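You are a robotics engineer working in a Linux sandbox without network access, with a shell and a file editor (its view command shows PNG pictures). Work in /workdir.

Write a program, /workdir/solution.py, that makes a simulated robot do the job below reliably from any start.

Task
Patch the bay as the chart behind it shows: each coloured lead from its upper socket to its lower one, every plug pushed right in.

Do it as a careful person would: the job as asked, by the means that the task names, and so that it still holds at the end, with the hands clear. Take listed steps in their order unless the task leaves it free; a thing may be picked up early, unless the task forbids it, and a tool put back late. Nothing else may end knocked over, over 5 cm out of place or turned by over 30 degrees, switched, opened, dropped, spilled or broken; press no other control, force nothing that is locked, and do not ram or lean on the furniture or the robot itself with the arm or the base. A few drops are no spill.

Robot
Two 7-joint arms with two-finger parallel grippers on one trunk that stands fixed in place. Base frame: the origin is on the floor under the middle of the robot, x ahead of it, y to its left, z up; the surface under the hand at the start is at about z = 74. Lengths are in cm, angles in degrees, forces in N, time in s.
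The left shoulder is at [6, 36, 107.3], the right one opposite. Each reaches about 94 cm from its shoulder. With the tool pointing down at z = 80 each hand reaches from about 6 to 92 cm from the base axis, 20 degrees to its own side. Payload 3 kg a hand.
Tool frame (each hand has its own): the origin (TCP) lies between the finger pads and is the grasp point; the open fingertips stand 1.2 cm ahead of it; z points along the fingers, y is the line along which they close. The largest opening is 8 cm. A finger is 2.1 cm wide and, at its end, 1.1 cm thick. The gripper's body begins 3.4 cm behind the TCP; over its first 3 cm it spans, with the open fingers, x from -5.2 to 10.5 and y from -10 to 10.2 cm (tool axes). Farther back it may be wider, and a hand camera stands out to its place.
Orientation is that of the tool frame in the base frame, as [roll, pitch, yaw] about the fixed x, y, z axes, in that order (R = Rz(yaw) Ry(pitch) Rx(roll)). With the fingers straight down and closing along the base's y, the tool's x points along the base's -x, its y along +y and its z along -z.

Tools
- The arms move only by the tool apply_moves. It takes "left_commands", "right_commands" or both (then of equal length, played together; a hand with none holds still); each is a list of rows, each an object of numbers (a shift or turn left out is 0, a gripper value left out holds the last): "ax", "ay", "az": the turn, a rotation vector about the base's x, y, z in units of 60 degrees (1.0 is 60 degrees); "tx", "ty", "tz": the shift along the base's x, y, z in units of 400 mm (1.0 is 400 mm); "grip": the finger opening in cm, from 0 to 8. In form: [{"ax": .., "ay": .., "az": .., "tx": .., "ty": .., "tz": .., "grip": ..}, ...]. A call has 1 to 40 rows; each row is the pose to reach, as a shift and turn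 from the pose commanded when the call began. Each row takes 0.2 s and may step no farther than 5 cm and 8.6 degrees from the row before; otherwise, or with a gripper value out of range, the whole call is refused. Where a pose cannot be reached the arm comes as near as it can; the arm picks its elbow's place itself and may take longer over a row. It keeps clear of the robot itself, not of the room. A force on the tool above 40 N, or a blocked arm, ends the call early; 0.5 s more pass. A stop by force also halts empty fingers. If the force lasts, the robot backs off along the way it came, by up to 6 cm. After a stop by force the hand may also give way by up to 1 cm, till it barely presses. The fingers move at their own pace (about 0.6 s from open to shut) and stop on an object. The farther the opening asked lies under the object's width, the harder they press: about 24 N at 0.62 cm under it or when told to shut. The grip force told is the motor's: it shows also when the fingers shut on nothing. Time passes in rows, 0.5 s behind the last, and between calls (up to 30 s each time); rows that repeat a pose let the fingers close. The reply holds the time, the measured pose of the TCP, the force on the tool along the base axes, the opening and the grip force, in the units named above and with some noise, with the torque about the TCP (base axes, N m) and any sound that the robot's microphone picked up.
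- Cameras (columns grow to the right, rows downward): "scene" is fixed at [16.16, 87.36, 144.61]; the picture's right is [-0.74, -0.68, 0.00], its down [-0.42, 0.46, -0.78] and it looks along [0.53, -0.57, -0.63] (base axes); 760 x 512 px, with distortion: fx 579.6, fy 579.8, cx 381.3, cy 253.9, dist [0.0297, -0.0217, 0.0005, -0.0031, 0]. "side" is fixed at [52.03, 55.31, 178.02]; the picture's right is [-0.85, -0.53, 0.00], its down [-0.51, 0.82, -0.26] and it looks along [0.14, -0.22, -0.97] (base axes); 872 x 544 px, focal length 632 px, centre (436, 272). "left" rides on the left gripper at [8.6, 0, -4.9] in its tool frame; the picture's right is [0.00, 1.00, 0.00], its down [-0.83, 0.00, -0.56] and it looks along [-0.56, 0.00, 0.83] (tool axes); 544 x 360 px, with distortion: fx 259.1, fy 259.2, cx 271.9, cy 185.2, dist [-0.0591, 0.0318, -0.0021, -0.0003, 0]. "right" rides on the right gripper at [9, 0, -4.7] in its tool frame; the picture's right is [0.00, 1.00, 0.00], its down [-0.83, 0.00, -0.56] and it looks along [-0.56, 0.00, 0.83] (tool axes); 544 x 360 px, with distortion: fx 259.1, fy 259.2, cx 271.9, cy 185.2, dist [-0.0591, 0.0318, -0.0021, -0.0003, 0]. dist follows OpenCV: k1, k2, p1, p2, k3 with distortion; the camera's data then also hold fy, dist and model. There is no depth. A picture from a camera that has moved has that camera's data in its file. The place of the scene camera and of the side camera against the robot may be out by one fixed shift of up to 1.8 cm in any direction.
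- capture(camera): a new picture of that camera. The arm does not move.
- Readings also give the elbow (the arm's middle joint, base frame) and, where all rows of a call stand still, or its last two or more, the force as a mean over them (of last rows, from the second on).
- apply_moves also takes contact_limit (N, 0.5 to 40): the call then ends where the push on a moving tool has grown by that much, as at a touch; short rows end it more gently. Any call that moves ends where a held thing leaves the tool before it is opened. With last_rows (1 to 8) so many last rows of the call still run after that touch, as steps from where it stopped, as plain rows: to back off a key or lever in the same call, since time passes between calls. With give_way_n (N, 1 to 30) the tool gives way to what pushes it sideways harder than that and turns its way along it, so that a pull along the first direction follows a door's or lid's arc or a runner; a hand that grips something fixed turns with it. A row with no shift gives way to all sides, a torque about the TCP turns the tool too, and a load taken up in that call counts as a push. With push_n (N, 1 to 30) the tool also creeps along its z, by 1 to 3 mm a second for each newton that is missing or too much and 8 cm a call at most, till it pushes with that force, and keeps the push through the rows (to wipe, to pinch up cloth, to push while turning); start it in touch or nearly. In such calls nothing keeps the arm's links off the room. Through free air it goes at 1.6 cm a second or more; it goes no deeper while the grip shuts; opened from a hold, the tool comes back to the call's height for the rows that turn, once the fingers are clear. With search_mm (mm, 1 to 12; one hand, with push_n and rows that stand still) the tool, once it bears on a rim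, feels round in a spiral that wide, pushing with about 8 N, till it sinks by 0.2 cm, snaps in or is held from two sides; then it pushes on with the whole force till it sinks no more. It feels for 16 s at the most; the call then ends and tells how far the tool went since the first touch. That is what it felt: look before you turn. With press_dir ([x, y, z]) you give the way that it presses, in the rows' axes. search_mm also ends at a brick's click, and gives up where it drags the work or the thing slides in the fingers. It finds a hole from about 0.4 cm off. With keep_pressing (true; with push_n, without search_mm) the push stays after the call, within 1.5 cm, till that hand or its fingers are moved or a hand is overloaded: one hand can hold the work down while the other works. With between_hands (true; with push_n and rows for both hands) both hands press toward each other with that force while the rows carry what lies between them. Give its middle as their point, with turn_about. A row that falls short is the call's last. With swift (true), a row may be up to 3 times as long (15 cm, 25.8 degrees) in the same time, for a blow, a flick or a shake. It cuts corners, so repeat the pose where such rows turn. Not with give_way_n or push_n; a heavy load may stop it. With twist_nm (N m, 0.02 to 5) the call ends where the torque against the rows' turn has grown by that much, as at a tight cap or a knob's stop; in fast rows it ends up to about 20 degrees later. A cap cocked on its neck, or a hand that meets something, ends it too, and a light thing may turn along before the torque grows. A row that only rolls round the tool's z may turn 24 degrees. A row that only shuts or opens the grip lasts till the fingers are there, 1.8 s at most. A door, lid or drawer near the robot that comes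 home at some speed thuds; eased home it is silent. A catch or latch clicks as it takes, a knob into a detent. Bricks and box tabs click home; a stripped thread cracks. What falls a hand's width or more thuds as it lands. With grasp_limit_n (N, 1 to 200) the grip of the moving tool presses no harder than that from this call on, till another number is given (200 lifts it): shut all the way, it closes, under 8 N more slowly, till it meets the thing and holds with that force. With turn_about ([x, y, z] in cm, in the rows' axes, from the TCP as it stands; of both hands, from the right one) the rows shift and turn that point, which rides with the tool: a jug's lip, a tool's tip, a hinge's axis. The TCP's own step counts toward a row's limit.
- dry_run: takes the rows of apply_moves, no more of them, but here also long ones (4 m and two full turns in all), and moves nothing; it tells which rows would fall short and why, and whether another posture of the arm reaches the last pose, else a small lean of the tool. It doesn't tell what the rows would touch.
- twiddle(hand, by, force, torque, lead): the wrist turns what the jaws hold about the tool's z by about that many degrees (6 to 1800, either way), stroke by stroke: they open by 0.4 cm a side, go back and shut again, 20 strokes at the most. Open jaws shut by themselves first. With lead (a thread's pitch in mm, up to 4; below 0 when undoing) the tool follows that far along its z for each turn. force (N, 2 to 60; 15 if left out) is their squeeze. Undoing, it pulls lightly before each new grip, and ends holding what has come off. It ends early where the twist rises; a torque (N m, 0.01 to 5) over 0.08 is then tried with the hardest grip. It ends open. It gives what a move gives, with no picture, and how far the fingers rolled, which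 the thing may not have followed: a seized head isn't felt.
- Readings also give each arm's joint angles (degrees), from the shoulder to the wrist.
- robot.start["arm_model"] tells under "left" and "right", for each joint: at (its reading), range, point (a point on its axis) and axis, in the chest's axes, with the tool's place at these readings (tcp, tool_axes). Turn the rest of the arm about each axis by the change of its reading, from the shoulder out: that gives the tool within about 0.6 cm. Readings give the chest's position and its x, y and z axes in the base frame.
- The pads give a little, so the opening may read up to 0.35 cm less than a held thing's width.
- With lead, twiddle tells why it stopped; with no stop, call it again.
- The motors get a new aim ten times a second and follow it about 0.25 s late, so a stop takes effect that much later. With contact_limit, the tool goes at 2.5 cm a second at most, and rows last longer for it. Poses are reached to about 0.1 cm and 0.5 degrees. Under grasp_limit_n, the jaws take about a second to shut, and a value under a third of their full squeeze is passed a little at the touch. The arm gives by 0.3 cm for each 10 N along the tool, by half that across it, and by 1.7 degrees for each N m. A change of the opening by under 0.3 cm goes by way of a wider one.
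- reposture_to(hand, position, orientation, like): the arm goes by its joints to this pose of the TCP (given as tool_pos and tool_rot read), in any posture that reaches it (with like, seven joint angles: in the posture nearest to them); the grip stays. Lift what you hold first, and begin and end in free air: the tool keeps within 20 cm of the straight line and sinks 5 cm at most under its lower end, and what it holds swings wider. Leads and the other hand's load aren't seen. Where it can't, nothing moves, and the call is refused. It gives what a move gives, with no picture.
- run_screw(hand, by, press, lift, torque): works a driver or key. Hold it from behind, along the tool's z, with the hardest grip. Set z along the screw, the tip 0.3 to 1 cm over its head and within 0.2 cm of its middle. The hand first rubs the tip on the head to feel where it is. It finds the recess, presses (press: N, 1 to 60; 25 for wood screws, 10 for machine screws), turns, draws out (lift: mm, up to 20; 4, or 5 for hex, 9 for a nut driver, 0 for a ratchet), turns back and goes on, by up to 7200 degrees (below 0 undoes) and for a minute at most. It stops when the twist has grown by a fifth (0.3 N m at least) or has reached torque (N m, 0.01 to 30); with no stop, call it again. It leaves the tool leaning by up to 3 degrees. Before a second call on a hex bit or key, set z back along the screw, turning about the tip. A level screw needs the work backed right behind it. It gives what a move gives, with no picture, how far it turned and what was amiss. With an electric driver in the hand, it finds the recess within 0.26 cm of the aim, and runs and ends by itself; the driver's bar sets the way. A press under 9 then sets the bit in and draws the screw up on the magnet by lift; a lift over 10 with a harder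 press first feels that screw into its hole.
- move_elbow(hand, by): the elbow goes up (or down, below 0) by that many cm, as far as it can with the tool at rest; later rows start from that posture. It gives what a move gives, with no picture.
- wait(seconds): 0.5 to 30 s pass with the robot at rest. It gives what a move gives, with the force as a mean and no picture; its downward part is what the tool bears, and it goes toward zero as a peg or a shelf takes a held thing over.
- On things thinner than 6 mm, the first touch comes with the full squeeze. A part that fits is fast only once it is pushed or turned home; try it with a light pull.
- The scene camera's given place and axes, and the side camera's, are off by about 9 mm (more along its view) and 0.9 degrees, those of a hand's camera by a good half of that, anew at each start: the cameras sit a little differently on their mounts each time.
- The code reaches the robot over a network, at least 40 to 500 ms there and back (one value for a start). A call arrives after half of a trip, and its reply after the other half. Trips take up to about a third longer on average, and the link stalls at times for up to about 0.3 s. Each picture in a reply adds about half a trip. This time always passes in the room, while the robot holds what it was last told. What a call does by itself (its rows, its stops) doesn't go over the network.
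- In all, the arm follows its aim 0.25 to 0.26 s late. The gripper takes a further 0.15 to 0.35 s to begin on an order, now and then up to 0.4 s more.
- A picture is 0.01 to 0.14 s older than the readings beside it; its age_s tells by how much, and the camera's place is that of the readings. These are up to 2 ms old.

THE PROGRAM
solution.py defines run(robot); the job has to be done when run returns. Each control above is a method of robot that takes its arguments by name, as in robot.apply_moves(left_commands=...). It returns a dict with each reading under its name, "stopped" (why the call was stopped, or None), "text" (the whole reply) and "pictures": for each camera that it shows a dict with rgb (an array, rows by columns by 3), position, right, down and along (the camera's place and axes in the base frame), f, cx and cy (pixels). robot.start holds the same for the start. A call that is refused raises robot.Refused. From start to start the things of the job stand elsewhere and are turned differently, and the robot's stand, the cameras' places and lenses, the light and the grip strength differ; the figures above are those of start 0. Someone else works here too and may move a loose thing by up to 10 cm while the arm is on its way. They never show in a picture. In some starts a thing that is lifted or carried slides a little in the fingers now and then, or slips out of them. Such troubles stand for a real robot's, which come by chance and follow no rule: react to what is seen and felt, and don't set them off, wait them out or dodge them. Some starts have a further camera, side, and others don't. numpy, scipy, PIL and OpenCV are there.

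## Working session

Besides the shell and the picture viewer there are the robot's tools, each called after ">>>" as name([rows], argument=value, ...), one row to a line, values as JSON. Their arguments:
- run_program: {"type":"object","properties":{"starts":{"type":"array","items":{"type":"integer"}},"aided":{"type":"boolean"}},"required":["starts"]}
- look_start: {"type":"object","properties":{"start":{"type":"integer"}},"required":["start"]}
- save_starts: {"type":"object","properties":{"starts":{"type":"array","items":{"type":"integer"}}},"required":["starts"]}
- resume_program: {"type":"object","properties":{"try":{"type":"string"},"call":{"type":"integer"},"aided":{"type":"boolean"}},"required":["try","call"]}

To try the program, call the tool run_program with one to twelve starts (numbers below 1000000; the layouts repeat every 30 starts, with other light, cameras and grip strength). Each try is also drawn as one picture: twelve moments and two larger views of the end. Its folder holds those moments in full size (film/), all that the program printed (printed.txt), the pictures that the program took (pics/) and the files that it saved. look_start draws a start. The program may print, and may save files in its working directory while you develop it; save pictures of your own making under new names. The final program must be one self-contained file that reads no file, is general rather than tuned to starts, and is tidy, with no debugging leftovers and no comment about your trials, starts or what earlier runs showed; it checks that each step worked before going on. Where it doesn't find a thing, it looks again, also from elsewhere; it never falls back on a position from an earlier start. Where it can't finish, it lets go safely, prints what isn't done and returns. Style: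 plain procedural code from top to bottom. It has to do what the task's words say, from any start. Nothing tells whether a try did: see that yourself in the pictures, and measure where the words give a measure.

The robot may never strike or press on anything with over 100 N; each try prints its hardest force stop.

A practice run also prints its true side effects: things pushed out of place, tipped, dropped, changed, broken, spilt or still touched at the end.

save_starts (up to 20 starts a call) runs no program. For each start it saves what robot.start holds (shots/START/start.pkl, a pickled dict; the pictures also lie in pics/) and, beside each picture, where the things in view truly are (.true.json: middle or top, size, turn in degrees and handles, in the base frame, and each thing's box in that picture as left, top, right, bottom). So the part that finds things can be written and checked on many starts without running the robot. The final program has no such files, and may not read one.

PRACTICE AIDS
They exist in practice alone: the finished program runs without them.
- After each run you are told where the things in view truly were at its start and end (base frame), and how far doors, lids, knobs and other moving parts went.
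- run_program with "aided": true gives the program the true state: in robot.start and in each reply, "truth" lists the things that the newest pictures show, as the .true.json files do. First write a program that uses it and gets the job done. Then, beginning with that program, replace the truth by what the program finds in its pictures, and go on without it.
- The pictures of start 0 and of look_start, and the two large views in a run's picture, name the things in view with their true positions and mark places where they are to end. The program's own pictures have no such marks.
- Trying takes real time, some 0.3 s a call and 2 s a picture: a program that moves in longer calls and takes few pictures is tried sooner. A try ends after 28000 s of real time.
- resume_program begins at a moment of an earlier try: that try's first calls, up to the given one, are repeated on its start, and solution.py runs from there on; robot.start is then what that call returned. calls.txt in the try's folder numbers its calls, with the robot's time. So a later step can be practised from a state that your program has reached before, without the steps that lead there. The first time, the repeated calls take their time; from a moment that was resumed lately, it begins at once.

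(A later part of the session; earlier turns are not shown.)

```bash
cd /workdir; sed -n 420,820p tmp/src.py
```

```text
    """The colours with the local tint of the light taken out; overexposed pixels keep their own hue."""
    smooth = cv2.GaussianBlur(rgb.astype(np.float32), (0, 0), 0.7)
    log = np.log(smooth + 6)
    tint = log - log.mean(2, keepdims=True)
    grey = np.exp(-((tint - np.median(tint, (0, 1))) ** 2).sum(2) / 0.03) + 1e-6
    local = cv2.GaussianBlur(tint * grey[..., None], (0, 0), 10) / cv2.GaussianBlur(grey, (0, 0), 10)[..., None]
    balanced = np.exp(log - np.clip(local, -0.25, 0.25)).astype(np.float32)
    hue, saturation, _ = cv2.split(cv2.cvtColor(balanced, cv2.COLOR_RGB2HSV))
    own_hue, own_saturation, value = cv2.split(cv2.cvtColor(smooth, cv2.COLOR_RGB2HSV))
    return (np.where(value > 246, own_hue, hue),
            np.where(value > 246, np.minimum(1.6 * np.minimum(saturation, own_saturation), 1), saturation))


def lead_masks(view, palette, distance):
    """For each lead, how much each pixel looks like it. A white lead is told by its brightness."""
    hue, saturation = hue_and_saturation(view['rgb'])
    plain = palette[:, 1] < 0.18
    off = np.array([abs(wrap(hue - h)) + 40 * np.maximum(saturation - s - 0.15, 0) for h, s, _ in palette])
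    off[plain] = 360
    per_cm = view['f'] / distance
    bright = cv2.GaussianBlur(view['rgb'].max(2), (0, 0), 0.7)
    ground = cv2.morphologyEx(bright, cv2.MORPH_CLOSE, disc(0.7 * per_cm))
    ground = cv2.morphologyEx(ground, cv2.MORPH_OPEN, disc(2.5 * per_cm)) + 2.0
    excess = (bright - ground) / np.maximum(np.minimum(255 - ground, 0.9 * ground), 15)
    white = np.clip((excess - 0.15) / 0.55, 0, 1) * np.clip((0.24 - saturation) / 0.08, 0, 1)
    masks = []
    for lead, (_, full, _) in enumerate(palette):
        mine = (off.argmin(0) == lead) & (off[lead] < 28)
        masks.append(white if plain[lead] else np.clip((saturation - 0.1) / (0.75 * full - 0.1), 0, 1) * mine)
    return [mask.astype(np.float32) for mask in masks]


def plug_score(view, mask, plugs, edge):
    """For each plug pose, how much more the mask holds just inside its outline than just outside."""
    middle, axis = plugs[:, :3], direction(plugs[:, 3], plugs[:, 4])
    to_eye = view['position'] - middle
    ahead = (to_eye * axis).sum(1, keepdims=True)
    aside = np.linalg.norm(to_eye - ahead * axis, axis=1, keepdims=True) + 1e-6
    facing = (to_eye - ahead * axis) / aside
    frame = np.stack([axis, facing, np.cross(axis, facing)], 1)

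    def mask_at(along, radius, angle):
        local = np.stack([along, radius * np.cos(angle), radius * np.sin(angle)], -1)
        return sample(mask, project(view, middle[:, None] + local @ frame))

    spread = np.tile(np.linspace(-0.8, 0.8, 6), (len(plugs), 1))
    ones = np.ones_like(spread)
    flank = np.arccos(np.minimum(RADIUS / aside, 1)) * ones
    rims = [np.where(end * ahead > BARREL / 2, np.pi + spread * (np.pi - flank), spread * flank) for end in (1, -1)]
    along, angle = np.hstack([spread, spread, ones, -ones]), np.hstack([flank, -flank] + rims)
    barrel = (mask_at(along * (BARREL / 2 - edge), RADIUS - edge, angle)
              - mask_at(along * (BARREL / 2 + edge), RADIUS + edge, angle))
    along, angle = 0.75 * spread - BARREL / 2 - 1.3, np.pi / 2 * ones
    tail = mask_at(along, 0, angle) - (mask_at(along, 0.6, angle) + mask_at(along, 0.6, -angle)) / 2
    return 0.8 * barrel.mean(1) + 0.2 * tail.mean(1)


def fit_plug(maps, guess, spread):
    """The plug pose near the guess that fits the masks best, resting on the table if in doubt, and its score."""
    plug, spread = np.array(guess, float), np.array(spread, float)
    for stage in range(12):
        tries = plug + spread * rng.normal(size=(400 if stage < 2 else 150, 5))
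        slope = np.sin(np.radians(tries[:, 4]))
        resting = np.maximum(RADIUS + BARREL / 2 * abs(slope), 0.2 - TIP * slope)
        tries[:, 2] = np.maximum(tries[:, 2], resting - 0.05)
        score = np.mean([plug_score(view, mask, tries, max(0.3 - 0.04 * stage, 0.14)) for view, mask in maps], 0)
        best = tries[np.argsort(0.05 * abs(tries[:, 2] - resting) + 0.002 * abs(tries[:, 4]) - score)[:12]]
        plug, spread = best.mean(0), 0.3 * spread + 0.9 * best.std(0)
    return plug, np.mean([plug_score(view, mask, plug[None], 0.2)[0] for view, mask in maps])


def nearest_maps(job, lead, point):
    maps = [(view, mask) for view, mask in job.maps[lead] if in_sight(view, project(view, point), 12)]
    return sorted(maps, key=lambda pair: np.linalg.norm(pair[0]['position'] - point))[:3]


def trace_lead(job, lead):
    """Points (x, y, z, radius) along the middle of a lead, where the views agree on it."""
    soft = [cv2.GaussianBlur(mask, (0, 0), 1.8) for _, mask in job.maps[lead]]
    heights = np.arange(0.15, 11, 0.12)
    points = [np.zeros((0, 4))]
    for number, (view, mask) in enumerate(job.maps[lead]):
        thick = cv2.distanceTransform((mask > 0.5).astype(np.uint8), cv2.DIST_L2, 3)
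        i, j = np.nonzero((soft[number] > 0.42) & (thick > 1) & (thick == ndimage.maximum_filter(thick, 3)))
        pixels = np.c_[j, i][in_sight(view, np.c_[j, i])][:20000]
        if not len(pixels):
            continue
        j, i = pixels.T
        sight = rays(view, pixels)
        depths = (heights - view['position'][2]) / sight[:, 2:]
        places = view['position'] + depths[..., None] * sight[:, None]
        total, count = 0, 0
        for other, image in zip(job.views[:number] + job.views[number + 1:], soft[:number] + soft[number + 1:]):
            pixels = project(other, places)
            seen = in_sight(other, pixels)
            total, count = total + seen * sample(image, pixels), count + seen
        agreement = np.minimum(total / np.maximum(count, 1) / soft[number][i, j, None], 1.1)
        best = np.arange(len(i)), (agreement - 0.02 * heights - 0.2 / np.maximum(count, 1)).argmax(1)
        found = np.c_[places[best], (thick[i, j] - 1) * depths[best] / view['f']]
        alone = np.c_[places[:, 0], found[:, 3]][count[:, 0] == 0]
        points += [found[(agreement[best] > 0.7) & (count[:, 0] > 0)], alone]
    points = np.vstack(points)
    points = points[on_map(job, job.table, points[:, :3]) & (beside_bay(points) > 1.6 + 0.3 * points[:, 2])]
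    points = points[np.unique((points[:, :3] / 0.4).round(), axis=0, return_index=True)[1]]
    pieces = connected_components(cdist(points[:, :3], points[:, :3]) < 1.6)[1]
    return points[(np.bincount(pieces)[pieces] >= 10) | (points[:, 3] > 0.45)]


def loose_plugs(job, lead):
    """The poses of a lead's plugs that are in no socket, as far as they show."""
    missing = sum(socket not in job.plugged for socket in sockets_of(job, lead))
    taken = [SOCKETS[socket] - (2, 0, 0) for socket in sockets_of(job, lead) if socket in job.plugged]
    points = job.traces[lead][job.traces[lead][:, 3] > 0.3, :3]
    guesses, plugs = [], []
    for point in points[np.unique((points[:, :2] / 0.8).round(), axis=0, return_index=True)[1]] if missing else []:
        maps = nearest_maps(job, lead, point)
        fan = np.array([np.r_[point[:2], max(point[2], RADIUS), yaw, 0] for yaw in range(0, 180, 15)])
        scores = sum((plug_score(view, mask, fan, 0.4) for view, mask in maps), np.zeros(len(fan))) / max(len(maps), 1)
        guesses.append((scores.max(), fan[scores.argmax()], maps))
    for likeness, guess, maps in sorted(guesses, key=lambda guess: -guess[0])[:12]:
        if likeness < 0.2 or len(plugs) == missing or any(np.linalg.norm(guess[:3] - other) < 1.4 for other in taken):
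            continue
        plug, score = max((fit_plug(maps, guess + (0, 0, 0, flip, 0), (0.35, 0.35, 0.35, 12, 8)) for flip in (0, 180)),
                          key=lambda fit: fit[1])
        LOG('   plug', lead, plug, round(float(likeness), 2), round(float(score), 2))  #DBG
        if score > 0.55 and all(np.linalg.norm(plug[:3] - other) > 1.1 for other in taken):
            plugs.append(np.r_[plug[:3], wrap(plug[3]), plug[4]])
        taken.append(plug[:3])
    return plugs


def plug_in(job, socket):
    """The pose of the plug in a socket; it counts as right in unless it is clearly seen to stand out."""
    plugs = np.array([np.r_[SOCKETS[socket] - (BARREL / 2 + out) * direction(0, droop), 0, droop]
                      for out in np.arange(0, PIN - 0.4, 0.1) for droop in np.arange(0, 1 + 6 * out, 4)])
    maps = nearest_maps(job, lead_of(job, socket), plugs[0, :3])
    scores = sum((plug_score(view, mask, plugs, 0.2) for view, mask in maps), 0 * plugs[:, 0]) / max(len(maps), 1)
    if plugs[scores.argmax(), 0] < -1.5 or scores.max() < 0.5: LOG('   out', socket, plugs[scores.argmax()], round(scores.max(), 2), round(scores[0], 2))  #DBG
    return plugs[scores.argmax() if scores.max() > max(0.4, scores[0] + 0.15) else 0]


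def survey(job):
    """Look over the whole table: where the leads lie, and whether the plugs are still in."""
    withdraw(job)
    stations = STATIONS if job.pose[1] > 0 else STATIONS[::-1]
    wander = rng.uniform(-1, 1, 3) * (2, 3, 1.5) * (job.misses > 0)
    pictures = [look(job, eye + wander * (eye[1] != 0), 0, tilt) for eye, tilt in stations]
    follow_bay(job, pictures[len(pictures) // 2])
    job.views = [placed(picture, job.bay, job.mount) for picture in pictures]
    if job.table is None:
        map_room(job)
    masks = [lead_masks(view, job.palette, 33) for view in job.views]
    job.maps = [list(zip(job.views, of_lead)) for of_lead in zip(*masks)]
    job.traces = [trace_lead(job, lead) for lead in range(COLUMNS)]
    empty = {socket for view in job.views[1:-1] for socket in open_sockets(view, 0.4)}
    LOG('survey', job.reply['clock'], 'unseen', sorted(set(range(16)) - empty - set(job.plugged)), 'emptied', empty & set(job.plugged), [len(t) for t in job.traces])  #DBG
    out = {socket: -plug_in(job, socket)[0] - BARREL / 2 for socket in job.plugged}
    job.plugged = {socket: home and out[socket] < 0.35 for socket, home in job.plugged.items()
                   if socket not in empty or (out[socket] > 1 and job.misses < 3)}
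    job.plugs = [loose_plugs(job, lead) for lead in range(COLUMNS)]


# ---------------------------------------------------------------- planning

def sockets_of(job, lead):
    return job.lower[lead], COLUMNS + lead


def lead_of(job, socket):
    return socket - COLUMNS if socket >= COLUMNS else job.lower.index(socket)


def anchor_of(job, lead):
    """The socket that holds one end of the lead, or None."""
    return next((socket for socket in sockets_of(job, lead) if socket in job.plugged), None)


@functools.cache
def hand_outline():
    """Points on the gripper's body, the camera, the wrist and the fingers, in the tool frame."""
    body = [(side * min(x, 5.2 if abs(y) < 9 else 4), y, -back) for side in (-1, 1)
            for y in np.linspace(-10.2, 10.2, 17)
            for x, back in ((0, 3.4), (2.5, 3.4), (3.5, 3.7), (4.4, 4.4), (5.2, 5.5), (5.2, 10))]
    camera = [(x, y, -back) for y in (-2, 0, 2) for x, back in ((7, 5), (8.9, 4.4), (10.5, 5.6), (10.5, 10))]
    wrist = [7 * direction(angle) - back * UP for angle in range(0, 360, 30) for back in (14, 22, 30)]
    fingers = [(x, side * y, z) for x in (-1, 1) for side in (-1, 1) for y, z in ((1, 1), (2.6, 1), (4, -1.5))]
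    return np.array(body + camera + wrist + fingers, float)


def fits(job, pose):
    """Whether the arm reaches the pose with the hand clear of the room, the bay and the plugs in it."""
    turn = turn_of(pose)
    wrist = about_z(job.bay[3]).apply(pose[:3] - turn.apply(16 * UP)) + job.bay[:3]
    points = pose[:3] + turn.apply(hand_outline())
    ahead, left, _ = wrist - job.shoulder
    if not 25 < np.hypot(ahead, left) < 78 or not -185 < pose[3] + job.bay[3] - np.degrees(np.arctan2(left, ahead)) < 135:
        return False
    if points[:, 2].min() < 0 or beside_bay(points).min() < 0.6 or on_map(job, job.blocked, points).any():
        return False
    near = points[points[:, 0] > -BARREL - RELIEF - 0.5]
    return not any(((abs(near[:, 1] - y) < 1.4) & (near[:, 2] < z + 1)).any() for _, y, z in SOCKETS[list(job.plugged)])


def tip_depth(tilt):
    """How far the fingertips' lowest corner lies under the TCP."""
    return 1.2 * np.cos(np.radians(tilt)) + 1.05 * abs(np.sin(np.radians(tilt)))


def clutter(points, pose, opening):
    """The weight of the points that the fingers would meet on their way down to the pose."""
    along, across, _ = ((points[:, :3] - pose[:3]) @ about_z(pose[3]).as_matrix()).T
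    radius = np.clip(points[:, 3], 0.15, RADIUS)
    top = points[:, 2] + np.where(radius > 0.3, RADIUS, 0.1)
    lean = 1.2 * np.sin(np.radians(pose[4]))
    return points[(abs(along - lean / 2) < 1.1 + lean / 2 + radius) & (abs(across) < opening / 2 + 1.1 + radius)
                  & (top > pose[2] - tip_depth(pose[4])), 4].sum()


def other_points(job, lead, middle, axis):
    """Points (x, y, z, radius, weight) on the leads about a place, but for this lead's on the line through it.

    A pin hinders the fingers most, and a cable that lies on the table least.
    """
    points = []
    for other, (trace, plugs) in enumerate(zip(job.traces, job.plugs)):
        pins = [np.r_[plug[:3] + out * direction(*plug[3:]), 0.25, 1.5]
                for plug in plugs for out in np.arange(1.7, TIP, 0.5)]
        trace = np.vstack([np.c_[trace, np.where((trace[:, 3] > 0.3) | (trace[:, 2] > 0.55), 0.7, 0.25)]] + pins)
        apart = np.linalg.norm(np.cross((trace[:, :3] - middle) * (1, 1, 0.4), axis), axis=1) > 0.9
        points.append(trace[(apart | (other != lead)) & (np.linalg.norm(trace[:, :2] - middle[:2], axis=1) < 8)])
    return np.vstack(points)


def history(job, pose):
    """The cost of trying again where a grasp was tried before."""
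    return 2.5 * sum(np.linalg.norm((pose - old) * (1, 1, 1, 0.05, 0.05)) < 2 for old in job.tried)


def pose_on(plug, tilt, skew, back, bite):
    """The hand pose that holds a plug back from its middle, with the tips so far under its axis."""
    rise = (tip_depth(tilt) - bite) * direction(plug[3], plug[4] + 90)
    x, y, z = plug[:3] - back * direction(plug[3], plug[4]) + rise
    tilt += plug[4] * np.cos(np.radians(skew))
    return hand_pose((x, y, max(z, tip_depth(tilt) + 0.08)), plug[3] + skew, tilt)


def cheapest(options):
    return min(filter(None, options), key=lambda option: option.cost, default=None)


def best_grasp(job, lead, plug, choices):
    """The best of the choices (cost, style, opening) of holding a plug that there is room for, or None."""
    around = other_points(job, lead, plug[:3], direction(plug[3], plug[4]))
    options = []
    for cost, style, opening in choices:
        pose = pose_on(plug, *style)
        if fits(job, pose):
            cost += clutter(around, pose, opening) + history(job, pose)
            options.append(SimpleNamespace(cost=cost, pose=pose, opening=opening, style=style, plug=plug))
    return cheapest(options)


def plug_grasp(job, lead, plug, socket):
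    """The best way to take a plug for a socket, or None.

    For the lower row the hand must lean well forward to keep its body off the bay.
    """
    tilts, backs = ((26, 22), (1.1,)) if socket < COLUMNS else ((8, 17, 26), (0.5, -0.5, 1.0))
    choices = []
    for tilt, skew, back, bite, opening in itertools.product(tilts, (0, -12, 12, -22, 22), backs, (0.55, 0.3), (3, 2.3)):
        if (bite > 0.5 or tilt < 20) and (opening > 2.5 or skew == 0):
            cost = 0.02 * (abs(tilt - tilts[0]) + abs(skew)) + 0.3 * (bite < 0.5) + 0.3 * (back != backs[0])
            cost += 0.2 * (opening < 2.5) + 0.1 * max(abs(plug[4]) - 10, 0)
            choices.append((cost, (tilt, skew, back, bite), opening))
    return best_grasp(job, lead, plug, choices)


def shifting_grasp(job, lead, plug):
    """The best way to take a plug by its barrel or its pin only to move it into the open, or None."""
    holds = (3, 0, 2.4), (3, -2.9, 1.4), (3.3, -3.8, 1.4), (3.4, -2.9, 0.9), (3.7, -3.8, 0.9)
    return best_grasp(job, lead, plug, [(cost + 0.02 * tilt + 0.005 * skew, (tilt, skew, back, 0.55), opening)
                                        for cost, back, opening in holds for tilt in (0, 13, 26) for skew in (0, 180)])


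def cable_grasp(job, lead):
    """The best way to take a lead by its cable near a loose plug, to move it into the open; or None."""
    points, anchor = job.traces[lead], anchor_of(job, lead)
    if not len(points):
        return None
    gaps = cdist(points[:, :3], points[:, :3])

    def lengths_from(place):
        off = np.linalg.norm(points[:, :3] - place, axis=1)
        return off.min() + dijkstra(np.maximum(gaps, 3 * gaps - 2.4), indices=off.argmin())

    if job.plugs[lead]:
        lengths = np.min([lengths_from(plug[:3]) for plug in job.plugs[lead]], 0)
    elif anchor is not None:
        lengths = LEAD - lengths_from(SOCKETS[anchor] - (BARREL / 2, 0, 0))
    else:
        lengths = lengths_from(points[lengths_from(points[0, :3]).argmax(), :3])
    options = []
    for n in np.nonzero((lengths > 2.8) & (lengths < (20 if anchor is None else 15)) & (points[:, 3] < 0.3))[0][::2]:
        near = gaps[n] < 1.3
        middle = points[near, :3].mean(0)
        offsets = (points[near, :3] - middle) * (1, 1, 0)
        extent, axes = np.linalg.eigh(offsets.T @ offsets)
        if near.sum() < 5 or extent[1] > 0.12 * extent[2]:
            continue
        axis = axes[:, 2] * (1 if offsets @ axes[:, 2] @ lengths[near] < 0 else -1)
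        heading = np.degrees(np.arctan2(axis[1], axis[0]))
        around = other_points(job, lead, middle, axis)
        for flip, tilt in itertools.product((0, 180), (0, 12, 24)):
            pose = hand_pose(np.r_[middle[:2], max(middle[2] - 0.8, 0.06) + tip_depth(tilt)], heading + flip, tilt)
            if fits(job, pose):
                cost = 3.3 + 0.15 * lengths[n] + 0.4 * max(lengths[n] - 9, 0) + 0.03 * tilt + 0.005 * flip
                cost += 2 * clutter(around, pose, 1.8) + history(job, pose)
                plug = np.r_[middle + lengths[n] * axis, heading, 0]
                options.append(SimpleNamespace(cost=cost, pose=pose, opening=1.8, style=None, plug=plug, middle=middle))
    return cheapest(options)


def crowding(job, leads, middle, yaw, ahead, behind, aside):
    """How much of these leads lies in a rectangle on the table; their plugs count most."""
    points = np.vstack([job.traces[lead] for lead in leads] + [[[99, 99, 0, 0]]])
    along, across, _ = about_z(-yaw).apply(points[:, :3] - middle).T
    inside = (along < ahead) & (along > -behind) & (abs(across) < aside)
    return (inside * np.where(points[:, 3] > 0.3, 0.2, 0.02) * (1 + points[:, 2] / 2)).sum()


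def parking(job, lead, grasp, spots):
    """The hand pose that lays the grasped plug on the freest of the spots (cost, x, y, yaw), or None."""
    plug, pose, anchor = grasp.plug, grasp.pose, anchor_of(job, lead)
    tilt = pose[4] - plug[4] * np.cos(np.radians(pose[3] - plug[3]))
    others = [other for other in range(COLUMNS) if other != lead]
    options = []
    for cost, x, y, yaw in spots:
        spot, turn = np.array([x, y, RADIUS, yaw, 0]), wrap(yaw - plug[3])
        position = spot[:3] + about_z(turn).apply(pose[:3] - plug[:3])
        goal = hand_pose(np.r_[position[:2], tip_depth(tilt) + 0.3], pose[3] + turn, tilt)
        later = pose_on(spot, 26, 0, 1, 0.5)
        cost += crowding(job, others, spot[:3], yaw, 4, 4, 4) + 0.5 * crowding(job, others, spot[:3], yaw, 7, 8, 5.5)
        cost += history(job, later) + 0.005 * abs(goal[3] - pose[3]) + 2 * (abs(goal[3] - pose[3] - turn) > 1)
        if anchor is not None:
            cost += max(np.linalg.norm(goal[:3] - SOCKETS[anchor]) + 3 - length_behind(grasp), 0)
        options.append((cost, goal, later))
    for _, goal, later in sorted(options, key=lambda option: option[0]):
        if fits(job, goal) and all(fits(job, shifted(later, (dx, dy, 0))) for dx in (0, 2) for dy in (-2.5, 2.5)):
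            return goal
    return None


def curling_side(job, lead, plug):
    """To which side of a plug (1 left, -1 right) its lead bends; the cable keeps that bend."""
    partners = [other for other in job.plugs[lead] if np.linalg.norm(other[:3] - plug[:3]) > 1]
    rest = np.array(partners) if len(partners) == 1 else job.traces[lead]
    return 1 if (rest[:, :3] - plug[:3]).sum(0) @ direction(plug[3] + 90) > 0 else -1


def length_behind(grasp):
    """How much of the lead lies between the fingers and the far plug's barrel."""
    return LEAD - (grasp.plug[:3] - grasp.pose[:3]) @ direction(grasp.plug[3])


def trailing_cost(job, lead, place, side):
    """The cost of laying a lead's far plug to one side of this place: it should bury and adjoin no other."""
    waiting = [other for other in range(COLUMNS) if other != lead and job.plugs[other]]
    landing = np.array([-19, place[1] + 14.5 * side, 0])
    gaps = [np.linalg.norm((plug[:3] - landing) * (1.3, 1, 0)) for other in waiting for plug in job.plugs[other]]
    crossed = crowding(job, waiting, landing - (0, 2.5 * side, 0), 90 * side, 8, 8, 4)
    return min(0.3 * crossed, 1) + sum(np.clip(0.7 * (7.5 - gap), 0, 2.5) for gap in gaps)


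def next_socket(job, wanted):
    """The socket to fill next.

    The hand cannot work under a plug or just left of one, so an upper socket waits for the lower
    ones there. The leads are taken in the order that leaves few of them half done, lays few loops
    over those, and buries few of the plugs still to come.
    """
    waiting = frozenset(lead_of(job, socket) for socket in wanted if socket < COLUMNS)

    def finished(rest):
        unfilled = {job.lower[lead] for lead in rest}
        return {lead for lead in range(COLUMNS) if lead not in rest and not unfilled & {lead - 1, lead}}

    def awkward(lead):
        grasp = cheapest(plug_grasp(job, lead, plug, job.lower[lead]) for plug in job.plugs[lead])
        return min(grasp.cost if grasp else 3, 3) + 2 * job.failures[job.lower[lead]]

    def span(lead, done):
        return sorted(SOCKETS[[job.lower[lead], lead if lead in done else job.lower[lead]], 1])

    @functools.cache
    def plan(rest):
        options, done = [], finished(rest)
        spans = [span(lead, done) for lead in range(COLUMNS) if lead not in rest]
        for lead in rest:
            under = [plug[0] > -16 and any(low - 2.5 < plug[1] < high + 2.5 for low, high in spans)
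                     for plug in job.plugs[lead]]
            cost = sum(under) + 4 * (any(under) and all(under)) + 0.3 * trouble[lead] * len(rest) / len(waiting)
```

```bash
cd /workdir; sed -n 820,1250p tmp/src.py
```

```text
            cost = sum(under) + 4 * (any(under) and all(under)) + 0.3 * trouble[lead] * len(rest) / len(waiting)
            cost += 0.5 * (job.lower[lead] - 1 in done)
            after = finished(rest - {lead})
            for half_done in set(range(COLUMNS)) - after - (rest - {lead}):
                y = SOCKETS[job.lower[half_done], 1]
                cost += 0.3 + sum(0.5 * (low < y < high) + 0.3 * (low <= y <= high)
                                  for low, high in (span(other, after) for other in after - done))
            options.append((cost + plan(rest - {lead})[0], lead))
        return min(options, default=(0, None))

    ready = [COLUMNS + lead_of(job, socket) for socket in reversed(job.plugged)
             if lead_of(job, socket) in finished(waiting) and COLUMNS + lead_of(job, socket) in wanted]
    if ready or not waiting:
        return min(ready or wanted, key=lambda socket: job.failures[socket] // 3)
    trouble = {lead: awkward(lead) for lead in waiting}
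    return job.lower[plan(waiting)[1]]


# ---------------------------------------------------------------- handling

def hover(job, pose, opening):
    """Bring the open fingers to 4 cm over a pose, slowly where the walls may be near."""
    inner = np.r_[min(pose[0], -7), np.clip(pose[1], -26, 26), 22, pose[3:]]
    over = np.r_[pose[:2], 16, pose[3:]]
    turned = np.r_[-18, np.clip(pose[1], -20, 20), 24, pose[3:]]
    if not move(job, turned if abs(pose[3]) > 40 else job.pose, inner, grip=opening):
        return False
    if np.linalg.norm(over[:2] - inner[:2]) > 0 and not feel(job, over, step=0.5):
        return False
    return move(job, over, shifted(pose, 4 * UP), step=2)


def shut_on(job, least, most):
    """Shut the fingers; true if what they hold has a width between these, or else they open again."""
    job.width = set_grip(job, 0)
    if not least < job.width < most:
        set_grip(job, job.width + 1.2)
    return least < job.width < most


def holding(job):
    return abs(job.reply['left_opening'] - job.width) < 0.2 * job.width + 0.06


def take_plug(job, lead, grasp):
    """Look again from close by, and shut the fingers on the plug; true if it is held."""
    maps = nearest_maps(job, lead, grasp.plug[:3])[:2]
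    across = (grasp.plug[3] + 180) % 180 - 90
    eye = grasp.plug[:3] - 19 * direction(across, -56)
    if abs(across) < 50 and fits(job, camera_at(eye, across, 0)):
        view = placed(look(job, eye, across, 0), job.bay, job.mount)
        maps.append((view, lead_masks(view, job.palette, 19)[lead]))
    if not hover(job, grasp.pose, grasp.opening):
        return False
    view = placed(capture(job), job.bay, job.mount)
    close = view, lead_masks(view, job.palette, 12)[lead]
    plug, _ = fit_plug([close] + maps, grasp.plug, (0.15, 0.15, 0.15, 3, 4))
    score = plug_score(*close, plug[None], 0.2)[0]
    LOG('  close', plug, plug - grasp.plug, round(score, 2))  #DBG
    if score < 0.3:
        return False
    if abs(plug[2] - RADIUS) < 0.15 and abs(plug[4]) < 3:
        plug[2], plug[4] = RADIUS, 0
    pose = pose_on(plug, *grasp.style)
    feel(job, shifted(pose, 1.5 * UP), pose, step=0.3, limit=5)
    by_pin = grasp.style[2] < -BARREL
    if job.pose[2] > pose[2] + 0.2:
        set_grip(job, 0.9 if by_pin else 1.8)
        feel(job, pose, step=0.2, limit=7)
    least, most = (0.1, 0.8) if by_pin else (1.05, 1.5)
    if job.pose[2] > pose[2] + grasp.style[3] - 0.1 or not shut_on(job, least, most):
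        return False
    job.hold = job.turn.inv().apply(plug[:3] - job.pose[:3]) * (1, 0, 1)
    job.lean = job.pose[4] - plug[4]
    capture(job)  #DBG
    return True


def take_cable(job, lead, grasp):
    """Look again from close by, and shut the fingers on the cable; true if it is held."""
    if not hover(job, grasp.pose, grasp.opening):
        return False
    view = placed(capture(job), job.bay, job.mount)
    shifts = np.linspace(-0.8, 0.8, 17)[:, None] * direction(grasp.plug[3] + 90)
    line = grasp.middle + np.linspace(-0.8, 0.8, 9)[:, None] * direction(grasp.plug[3])
    mask = cv2.GaussianBlur(lead_masks(view, job.palette, 12)[lead], (0, 0), 2)
    seen = sample(mask, project(view, shifts[:, None] + line)).mean(1)
    LOG('  close cable', round(float(seen.max()), 2), shifts[seen.argmax()])  #DBG
    if seen.max() < 0.5:
        return False
    pose = shifted(grasp.pose, shifts[seen.argmax()])
    if feel(job, shifted(pose, 2 * UP), shifted(pose, 0.5 * UP), step=0.25, limit=3):
        feel(job, pose, step=0.1, limit=2)
    return job.pose[2] < pose[2] + 0.5 and shut_on(job, 0.12, 0.9)


def with_plug_at(job, middle):
    """The hand pose that has the held plug level and square to the bay, with its barrel at this place."""
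    pose = hand_pose(middle, 0, job.lean)
    return shifted(pose, -turn_of(pose).apply(job.hold))


def carry_lead(job, lead, grasp, goal):
    """Lift a whole lead, and bring the hand to the goal.

    The far plug is set down first, well back from the bay and to the side that the cable curls to.
    The hand then sinks along a curve that keeps the cable slack.
    """
    start, y = job.pose, goal[1] + 17 * curling_side(job, lead, grasp.plug)
    hanging = length_behind(grasp) + 1.5
    top = np.r_[front_edge(job, y) + 9.4, y, hanging, goal[3:]]
    over = np.clip(job.traces[lead][:, 1].mean(), -30, 30)
    risen = np.r_[np.clip(start[0], top[0], top[0] + 4), over, hanging + 4, start[3:]]
    curve = [np.r_[top[:2] + (goal[:2] - top[:2]) * np.sin(a),
                   goal[2] + (top[2] - goal[2]) * np.cos(a) * (1 - 0.5 * np.sin(2 * a)), goal[3:]]
             for a in np.radians([0, 11, 22, 34, 45, 56])]
    if not (carry(job, shifted(start, 8 * UP), risen) and move(job, shifted(top, 4 * UP), step=1.2)):
        return False
    take_reading(job, job.robot.wait(seconds=3))
    return holding(job) and move(job, *curve, shifted(goal, 7 * UP), step=1.2) and feel(job, goal, step=0.5)


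def carry_plug(job, goal):
    """Bring the second plug of a lead over the other leads, and the hand to the goal."""
    over = shifted(goal, (-2.5, 0, 3.5))
    for lift in (4, 7, 10):
        risen = shifted(job.pose, lift * UP)
        if all(fits(job, pose) for pose in np.linspace(risen, over, 8)):
            break
    return carry(job, risen, over) and feel(job, shifted(goal, 2 * UP), goal, step=0.5)


def start_pin(job, socket):
    """Put the pin into the socket as far as its spring; true if it is in.

    A pin that misses the hole feels for it, and one that jams askew is rocked while it is pushed.
    """
    at_face = with_plug_at(job, SOCKETS[socket] - (TIP, 0, 0))
    push = dict(push_n=8, press_dir=about_z(job.bay[3]).apply([1.0, 0, 0]).tolist())
    capture(job)  #DBG
    feel(job, shifted(at_face, (-0.4, 0, 0)), step=0.2, limit=5)
    feel(job, shifted(at_face, (-0.2, 0, 0)), shifted(at_face, (1.7, 0, 0)), step=0.2, limit=5)
    LOG('  direct', job.pose - at_face)  #DBG
    if holding(job) and job.pose[0] - at_face[0] < 1.55:
        play(job, [row(job)] * 5, **push)
        LOG('  pushed', job.pose - at_face)  #DBG
    if holding(job) and job.pose[0] - at_face[0] < 0.7:
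        play(job, [row(job)] * 3, search_mm=8, **push)
    LOG('  pin', job.pose - at_face)  #DBG
    way = 1 if job.pose[2] > at_face[2] else -1
    for tilt in (3, 3, 3, -9, -3, -3):
        if holding(job) and 0.35 < job.pose[0] - at_face[0] < 1.45:
            mouth = about_z(job.bay[3]).apply(SOCKETS[socket] + (0.4, 0, 0) - job.pose[:3])
            play(job, [row(job, turn=(0, -way * tilt * min(part, 1), 0)) for part in (0.5, 1, 1, 1)],
                 turn_about=mouth.tolist(), **push)
            LOG('  rock', job.pose - at_face)  #DBG
    capture(job)  #DBG
    return holding(job) and job.pose[0] - at_face[0] > 1.25 and np.linalg.norm(job.pose[1:3] - at_face[1:3]) < 1.6


def push_home(job, socket):
    """With the fingers astride the relief, push on the barrel's shoulder; true if the plug is home."""
    behind = np.r_[SOCKETS[socket] + (HOME - 2, 0, 0.58), 0, PUSH_TILT]
    feel(job, shifted(behind, (0.2, 0, 0)))
    for _ in range(3):
        feel(job, behind)
        if set_grip(job, 0.85) < 1.05:
            break
        set_grip(job, 2.2)
        behind[0] -= 0.8
    snapped = False
    for force in (17, 24):
        feel(job, np.r_[HOME + 0.5, behind[1:]], step=0.2, limit=force)
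        short, snapped = HOME - job.pose[0], snapped or 'snap' in job.reply['text']
        astride = job.reply['left_opening'] < 1.1 and job.pose[2] < behind[2] + 0.25
        home = short < 0.2 if snapped else astride and -0.3 < short < 0.12
        LOG('  home', socket, round(short, 2), snapped, home)  #DBG
        if home or not astride:
            break
        move(job, shifted(job.pose, (-0.5, 0, 0)))
    if job.reply['left_opening'] > 1.1:
        set_grip(job, 2.2)
    move(job, np.r_[HOME - 1.5, job.pose[1:]], step=0.4, grip=2.2)
    return home


def let_go(job):
    """Lower whatever the fingers are shut on to the table, clear of the bay, and open them."""
    if job.reply['left_grip_force'] > 8:
        if job.reply['left_opening'] > 0.1 and job.pose[2] > tip_depth(job.pose[4]) + 0.5:
            move(job, np.r_[min(job.pose[0], -7.5), job.pose[1:]], step=0.7)
            feel(job, np.r_[job.pose[:2], tip_depth(job.pose[4]) + 0.3, job.pose[3:]], limit=4)
        set_grip(job, job.reply['left_opening'] + 1.4)


def park(job, lead, grasp):
    """Lay the held lead down with its plug in the open: a free lead as a whole, or else just this end."""
    start, plug, anchor = job.pose, grasp.plug, anchor_of(job, lead)
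    whole = anchor is None and abs(wrap(grasp.pose[3] - plug[3])) < 90
    if whole:
        side = curling_side(job, lead, plug)
        spots = [(0.02 * abs(y - plug[1]) + 0.5 * trailing_cost(job, lead, (x, y), side), x, y, 0)
                 for x in (-7, -9) for y in range(-36, 37, 2) if abs(y + 17 * side) < 40]
    else:
        spots = []
        for back, aside, yaw, side in itertools.product((4, 6, 8, 10), range(6, 21, 2), (80, 100, 120), (-1, 1)):
            y = side * aside + (plug[1] - 13 * side if anchor is None else SOCKETS[anchor, 1])
            x = front_edge(job, y) + back
            cost = 0.06 * abs(aside - 14) + 0.1 * abs(back - 6) + 0.01 * abs(yaw - 100)
            if abs(wrap(side * yaw - plug[3])) < 125:
                spots.append((cost, x, y, side * yaw))
    goal = parking(job, lead, grasp, spots)
    LOG('  park', plug, goal, whole)  #DBG
    if goal is not None:
        ahead = shifted(goal, 3 * UP + 1.5 * direction(goal[3] + plug[3] - grasp.pose[3]))
        if whole:
            arrived = carry_lead(job, lead, grasp, ahead)
        else:
            drawn = shifted(start, 3 * UP - 3 * direction(start[3] + plug[3] - grasp.pose[3]) * (grasp.style is None))
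            height = max(drawn[2], 7)
            arrived = carry(job, shifted(start, UP), drawn, np.r_[drawn[:2], height, start[3:]],
                            np.r_[ahead[:2], height, goal[3:]], ahead)
        if arrived:
            feel(job, goal, limit=4)


def plug_up(job, lead, grasp, socket):
    """Put the held plug into the socket before it and push it home, or else lay it down; true if it is home."""
    if getattr(job, 'spoil', '') == 'f': job.spoil = ''; park(job, lead, grasp); return False  #DBG
    if getattr(job, 'spoil', '') == 'h': job.spoil = ''; start_pin(job, socket); feel(job, with_plug_at(job, SOCKETS[socket] - (TIP - 1.15, 0, 0))); set_grip(job, 2.2); job.plugged[socket] = True; return True  #DBG
    if holding(job) and start_pin(job, socket):
        set_grip(job, 2.2)
        job.plugged[socket] = push_home(job, socket)
        return job.plugged[socket]
    if holding(job):
        move(job, np.r_[min(job.pose[0], -7.5), job.pose[1:]], step=0.7)
        park(job, lead, grasp)
    return False


def push_again(job, socket):
    """Push a plug that stands out; one that only hangs in the socket's mouth is taken and set in anew."""
    lead, plug = lead_of(job, socket), plug_in(job, socket)
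    if plug[0] < -BARREL / 2 - 1.45:
        style = 26, 0, 1.1, 0.55
        grasp = SimpleNamespace(pose=pose_on(plug, *style), opening=2.6, style=style, plug=plug)
        if not take_plug(job, lead, grasp):
            return False
        del job.plugged[socket]
        return plug_up(job, lead, grasp, socket)
    pose = np.r_[SOCKETS[socket] + (HOME - 2.5, 0, 0.58), 0, PUSH_TILT]
    if hover(job, shifted(pose, (0, 0, 10 - pose[2])), 2.2):
        feel(job, pose)
        job.plugged[socket] = job.pose[2] < pose[2] + 1 and push_home(job, socket)
    return job.plugged[socket]


def fill(job, socket):
    """Make one attempt at putting the right plug into a socket; true if it is home.

    A plug that cannot be taken well where it lies is only moved into the open.
    """
    lead = lead_of(job, socket)
    first = anchor_of(job, lead) is None
    grasps = list(filter(None, (plug_grasp(job, lead, plug, socket) for plug in job.plugs[lead])))
    shift = None
    if not grasps or cheapest(grasps).cost > 3:
        shift = cheapest([shifting_grasp(job, lead, plug) for plug in job.plugs[lead]] + [cable_grasp(job, lead)])
        LOG('  shift', shift)  #DBG
    for grasp in grasps: LOG('  option', vars(grasp))  #DBG
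    kind = FORCE.pop(0) if FORCE else ''  #DBG
    if kind == 'p': grasps = []; shift = cheapest(best_grasp(job, lead, plug, [(3 + tilt / 50, (tilt, 0, -2.9, 0.55), 1.4) for tilt in (0, 13, 26)]) for plug in job.plugs[lead])  #DBG
    if kind == 'c': grasps = []; shift = cable_grasp(job, lead)  #DBG
    job.spoil = kind  #DBG
    if shift and shift is cheapest(grasps + [shift]):
        if shift.cost < 10 + 3 * job.failures[socket]:
            job.tried.append(shift.pose)
            if (take_plug if shift.style else take_cable)(job, lead, shift):
                park(job, lead, shift)
        return False
    for grasp in grasps if first else []:
        side = curling_side(job, lead, grasp.plug)
        grasp.cost += trailing_cost(job, lead, SOCKETS[socket], side) + 0.3 * (side * (socket - lead) < 0)
        LOG('  side', side, grasp.cost)  #DBG
    grasp = cheapest(grasps)
    if grasp is None:
        return False
    if not take_plug(job, lead, grasp):
        job.tried.append(grasp.pose)
        return False
    ready = with_plug_at(job, SOCKETS[socket] - (TIP + 1.3, 0, 0))
    if carry_lead(job, lead, grasp, ready) if first else carry_plug(job, ready):
        return plug_up(job, lead, grasp, socket)
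    if holding(job):
        job.tried.append(grasp.pose)
        park(job, lead, grasp)
    return False


def clear_right_arm(job):
    """Take the idle arm back to its own side, out of the left one's way."""
    way = job.shoulder * (1, -1, 1) + (29, -4, 110) - job.reply['right_tool_pos']
    count = int(np.linalg.norm(way) / 4) + 1
    rows = [row(job, way * (n + 1) / count) for n in range(count)]
    take_reading(job, job.robot.apply_moves(right_commands=rows))


def patch(job):
    """Fill socket after socket, looking the table over before each; returns what is not done."""
    socket = None
    while True:
        SAVE(job, 'job%03d' % int(job.reply['clock']))  #DBG
        survey(job)
        undone = [other for other in range(2 * COLUMNS) if not job.plugged.get(other)]
        wanted = [other for other in undone if job.failures[other] < 12]
        if not wanted or job.failures.sum() > 45:
            return undone
        if job.failures.sum() > MAXFAIL or job.reply['clock'] > MAXCLOCK: return undone  #DBG
        half_in = [other for other in wanted if other in job.plugged]
        if half_in or job.misses % 3 == 0 or socket not in wanted:
            socket = half_in[0] if half_in else next_socket(job, wanted)
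        LOG('STEP', job.reply['clock'], 'socket', socket, 'lead', lead_of(job, socket), 'half', half_in)  #DBG
        try:
            done = push_again(job, socket) if half_in else fill(job, socket)
        except job.robot.Refused:
            LOG('REFUSED')  #DBG
            done = False
        let_go(job)
        LOG('RESULT', done)  #DBG
        job.misses = 0 if done else job.misses + 1
        job.failures[socket] += bool(half_in) or not done


def run(robot):
    shoulder = np.add(robot.start['arm_model']['left']['point'][1], robot.start['chest position']) * (1, 1, 0)
    job = SimpleNamespace(robot=robot, shoulder=shoulder, bay=np.zeros(4), mount=np.zeros(6), pose=np.zeros(5),
                          first_view=None, table=None, plugged={}, tried=[], misses=0, width=2 * RADIUS,
                          failures=np.zeros(2 * COLUMNS, int))
    if STATE: vars(job).update(pickle.loads(STATE)); take_reading(job, robot.start); print(patch(job)); return  #DBG
    take_reading(job, robot.start)
    clear_right_arm(job)
    if not find_bay(job):
        print('Not done: the bay was not found, so nothing is patched.')
        return
    if not read_chart(job):
        print('Not done: the chart could not be read, so nothing is patched.')
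        return
    undone = patch(job)
    if undone: print('undone', undone); return  #DBG
    for socket in undone:
        print(f'Not done: the {"lower" if socket < COLUMNS else "upper"} socket {socket % COLUMNS + 1} '
              'from the left has no plug pushed right in.')
    if not undone:
        print('The bay is patched as the chart shows.')
STATE = None; FORCE = []; MAXFAIL = 14; MAXCLOCK = 2600  #DBG
```

```bash
cd /workdir; cat tmp/sm.sh; cat tmp/dec.py; cat tmp/off.py; cat tmp/tm.py; ls runs | tail -20; nproc
```

```text
#!/bin/bash
# one line per step
python3 - "$@" <<'P'
import sys,re
for run in sys.argv[1:]:
    print('==',run);cur=''
    for l in open(f'/workdir/runs/{run}/log.txt'):
        l=re.sub(r' +',' ',l.strip()).replace('[ ','[').replace(' ]',']')
        if l.startswith('STEP'): p=l.split();cur=f'{p[1]} s{p[3]} l{p[5]}'+(' half' if p[-1]!='[]' else '')
        elif l.startswith('close cable'): cur+=' CC'+l.split()[2]
        elif l.startswith('close'): p=re.findall(r'-?\d+\.?\d*',l);cur+=f' at({float(p[0]):.0f},{float(p[1]):.0f},{float(p[2]):.1f},{float(p[3]):.0f},{float(p[4]):.0f}) {p[-1]}'
        elif l.startswith('shift'): cur+=' shift'+(' None' if l.endswith('None') else re.search(r'cost=(?:np.float64\()?(\d+\.?\d?)',l).group(1))
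        elif l.startswith('direct'): cur+=' d'+re.findall(r'-?\d+\.?\d*',l)[0]
        elif l.startswith('pushed'): cur+=' p'+re.findall(r'-?\d+\.?\d*',l)[0]
        elif l.startswith('REFUSED'): cur+=' REFUSED'
        elif l.startswith('park'): cur+=' park'
        elif l.startswith('pin'): p=re.findall(r'-?\d+\.?\d*',l);cur+=f' pin({p[0]},{p[1]},{p[2]})'
        elif l.startswith('rock'): p=re.findall(r'-?\d+\.?\d*',l);cur+=f' rock({p[0]},{p[4]})'
        elif l.startswith('home'): p=l.split();cur+=f' home {p[2]}'+('s' if p[3]=='True' else '')
        elif 'search_mm' in l: cur+=' SEARCH'
        elif l.startswith('short of'): cur+=' SHORT'
        elif 'stopped' in l and not ('cl17' in l or "limit': 17" in l or "limit': 24" in l): cur+=' STOP@'+l.split()[0]
        elif l.startswith('RESULT'): print(cur,'' if 'True' in l else '  <<<<<')
        if re.match(r'\d',l) and 'pop' in l: cur+=' POP'
P
# dec.py RUN:t:socket ... : the decisions on a saved survey, drawn
import sys;sys.path.insert(0,'/workdir/tmp')
from tm import *
import time
ims=[]
for spec in sys.argv[1:]:
    run,t0,socket=spec.split(':');t0=float(t0);socket=int(socket)
    J=sorted(glob.glob(f'/workdir/runs/{run}/job*.pkl'),key=lambda f:int(re.findall(r'job(\d+)',f)[0]))
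    T=[float(l.split()[1]) for l in open(f'/workdir/runs/{run}/log.txt') if l.startswith('survey')]
    k=int(np.argmin(abs(np.array(T)-t0)))
    job=SimpleNamespace(**pickle.load(open(J[k+1],'rb')));prev=pickle.load(open(J[k],'rb'))
    job.plugged={s:h for s,h in prev['plugged'].items() if s!=socket};job.tried=prev['tried'];job.failures=prev['failures']
    lead=lead_of(job,socket);t=time.time()
    print('==',spec,'lead',lead)
    for p in job.plugs[lead]:
        g=plug_grasp(job,lead,p,socket);s=shifting_grasp(job,lead,p);side=curling_side(job,lead,p)
        print('  plug',p,'side',side,round(trailing_cost(job,lead,SOCKETS[socket],side),1),'|',g and (round(g.cost,1),g.style,g.opening),'|',s and (round(s.cost,1),s.style))
    c=cable_grasp(job,lead);print('  cable',c and (round(c.cost,1),c.pose,round(LEAD-length_behind(c),1)))
    sh=cheapest([shifting_grasp(job,lead,p) for p in job.plugs[lead]]+[c])
    if sh:
        job.pose=sh.pose
        src.carry=src.carry_lead=lambda *a,**k:False
        src.LOG=print;park(job,lead,sh);src.LOG=lambda *a:None
    print('  ',round(time.time()-t,1),'s')
# offline helpers: rebuild a survey from a run's pictures
import sys,glob,os,json,pickle,re,numpy as np,cv2
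sys.path.insert(0,'/workdir/tmp')
from types import SimpleNamespace
from data import load,sheet
import src
from src import *
src.LOG=lambda *a:None
def surveys(run):
    d=f'/workdir/runs/{run}'
    calls={int(l.split()[0]):(float(l.split()[1]),l.split()[3]) for l in open(d+'/calls.txt')}
    pics=sorted(glob.glob(d+'/pics/*_left.png'),key=lambda f:int(os.path.basename(f).split('_')[0]))[1:]
    caps=[t for n,(t,k) in sorted(calls.items()) if k=='capture'][-len(pics):]
    T=[float(l.split()[1]) for l in open(d+'/log.txt') if l.startswith('survey')]
    J=sorted(glob.glob(d+'/job*.pkl'),key=lambda f:int(re.findall(r'job(\d+)',f)[0]))
    out=[]
    for t,j in zip(T,J):
        k=max(i for i,c in enumerate(caps) if c<=t+0.6)
        fs=pics[k-4:k+1]
        fs.sort(key=lambda f:-json.load(open(f[:-3]+'json'))['position'][1])
        out.append((t,j,fs))
    return out
def state(run,t):
    t,j,fs=min(surveys(run),key=lambda s:abs(s[0]-t))
    job=SimpleNamespace(**pickle.load(open(j,'rb')))
    job.pictures=[load(f) for f in fs]
    job.views=[placed(p,job.bay,job.mount) for p in job.pictures]
    return job
COL=np.array([(255,0,0),(255,140,0),(255,255,0),(0,200,0),(40,90,255),(150,0,220),(255,255,255),(255,150,200)])
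def topmap(job,s=7):
    im=np.full((42*s,110*s,3),40,np.uint8)
    def px(p): return (int((p[1]+55)*s),int((p[0]+34)*s))
    g=np.stack(np.meshgrid(np.arange(42*s)/s-34,np.arange(110*s)/s-55,indexing='ij'),-1)
    g=np.dstack([g,0*g[...,0]])
    im[on_map(job,job.table,g)]=75; im[on_map(job,job.blocked,g)]//=2
    for l,t in enumerate(job.traces):
        for p in t: cv2.circle(im,px(p),1 if p[3]<0.3 else 2,COL[l].tolist(),-1)
    for l,ps in enumerate(getattr(job,'plugs',[])):
        for p in ps: cv2.arrowedLine(im,px(p),px(p[:3]+4.3*direction(p[3])),(0,255,255),1)
    return im
# tm.py run t0 t1 [cols]: top maps of the saved surveys (x down = toward the bay, y right = left)
import sys;sys.path.insert(0,'/workdir/tmp')
from off import *
def draw(job,s=9,y0=-42,y1=42):
    im=np.full((36*s,(y1-y0)*s,3),50,np.uint8)
    px=lambda p:(int((p[1]-y0)*s),int((p[0]+29)*s))
    g=np.stack(np.meshgrid(np.arange(im.shape[0])/s-29,np.arange(im.shape[1])/s+y0,indexing='ij'),-1);g=np.dstack([g,0*g[...,0]])
    im[on_map(job,job.table,g)]=80; im[on_map(job,job.blocked,g)]//=2
    cv2.rectangle(im,px((0,-17.8)),px((8,17.8)),(10,10,10),-1)
    pts=sorted([(p[2],l,p) for l,t in enumerate(job.traces) for p in t],key=lambda a:a[0])
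    for z,l,p in pts: cv2.circle(im,px(p),int(1+(p[3]>0.3)*2+(z>2)),COL[l][::-1].tolist(),-1)
    for l,ps in enumerate(job.plugs):
        for p in ps: cv2.arrowedLine(im,px(p),px(p[:3]+4.3*direction(p[3])),(255,255,0),1)
    return im
if __name__=='__main__':
    ims=[]
    for spec in sys.argv[2:]:
        run,t0,t1=spec.split(':');t0,t1=float(t0),float(t1)
        J=sorted(glob.glob(f'/workdir/runs/{run}/job*.pkl'),key=lambda f:int(re.findall(r'job(\d+)',f)[0]))
        T=[float(l.split()[1]) for l in open(f'/workdir/runs/{run}/log.txt') if l.startswith('survey')]
        for t,j in zip(T,J[1:]):
            if t0<=t<=t1:
                job=SimpleNamespace(**pickle.load(open(j,'rb')));im=draw(job)
                cv2.putText(im,f'{run} {t}',(3,14),0,0.5,(0,255,255),1);ims.append(im)
    cols=int(sys.argv[1])
    while len(ims)%cols: ims.append(ims[0]*0)
    cv2.imwrite('/workdir/tmp/v.png',np.vstack([np.hstack(ims[i:i+cols]) for i in range(0,len(ims),cols)]))
019_start21
019_start26
019_start3
019_start4
019_start5
019_start6
019_start7
020_start6
021_start36
021_start38
021_start39
021_start40
021_start41
021_start42
021_start43
021_start44
021_start45
021_start46
021_start50
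021_start51
2
```

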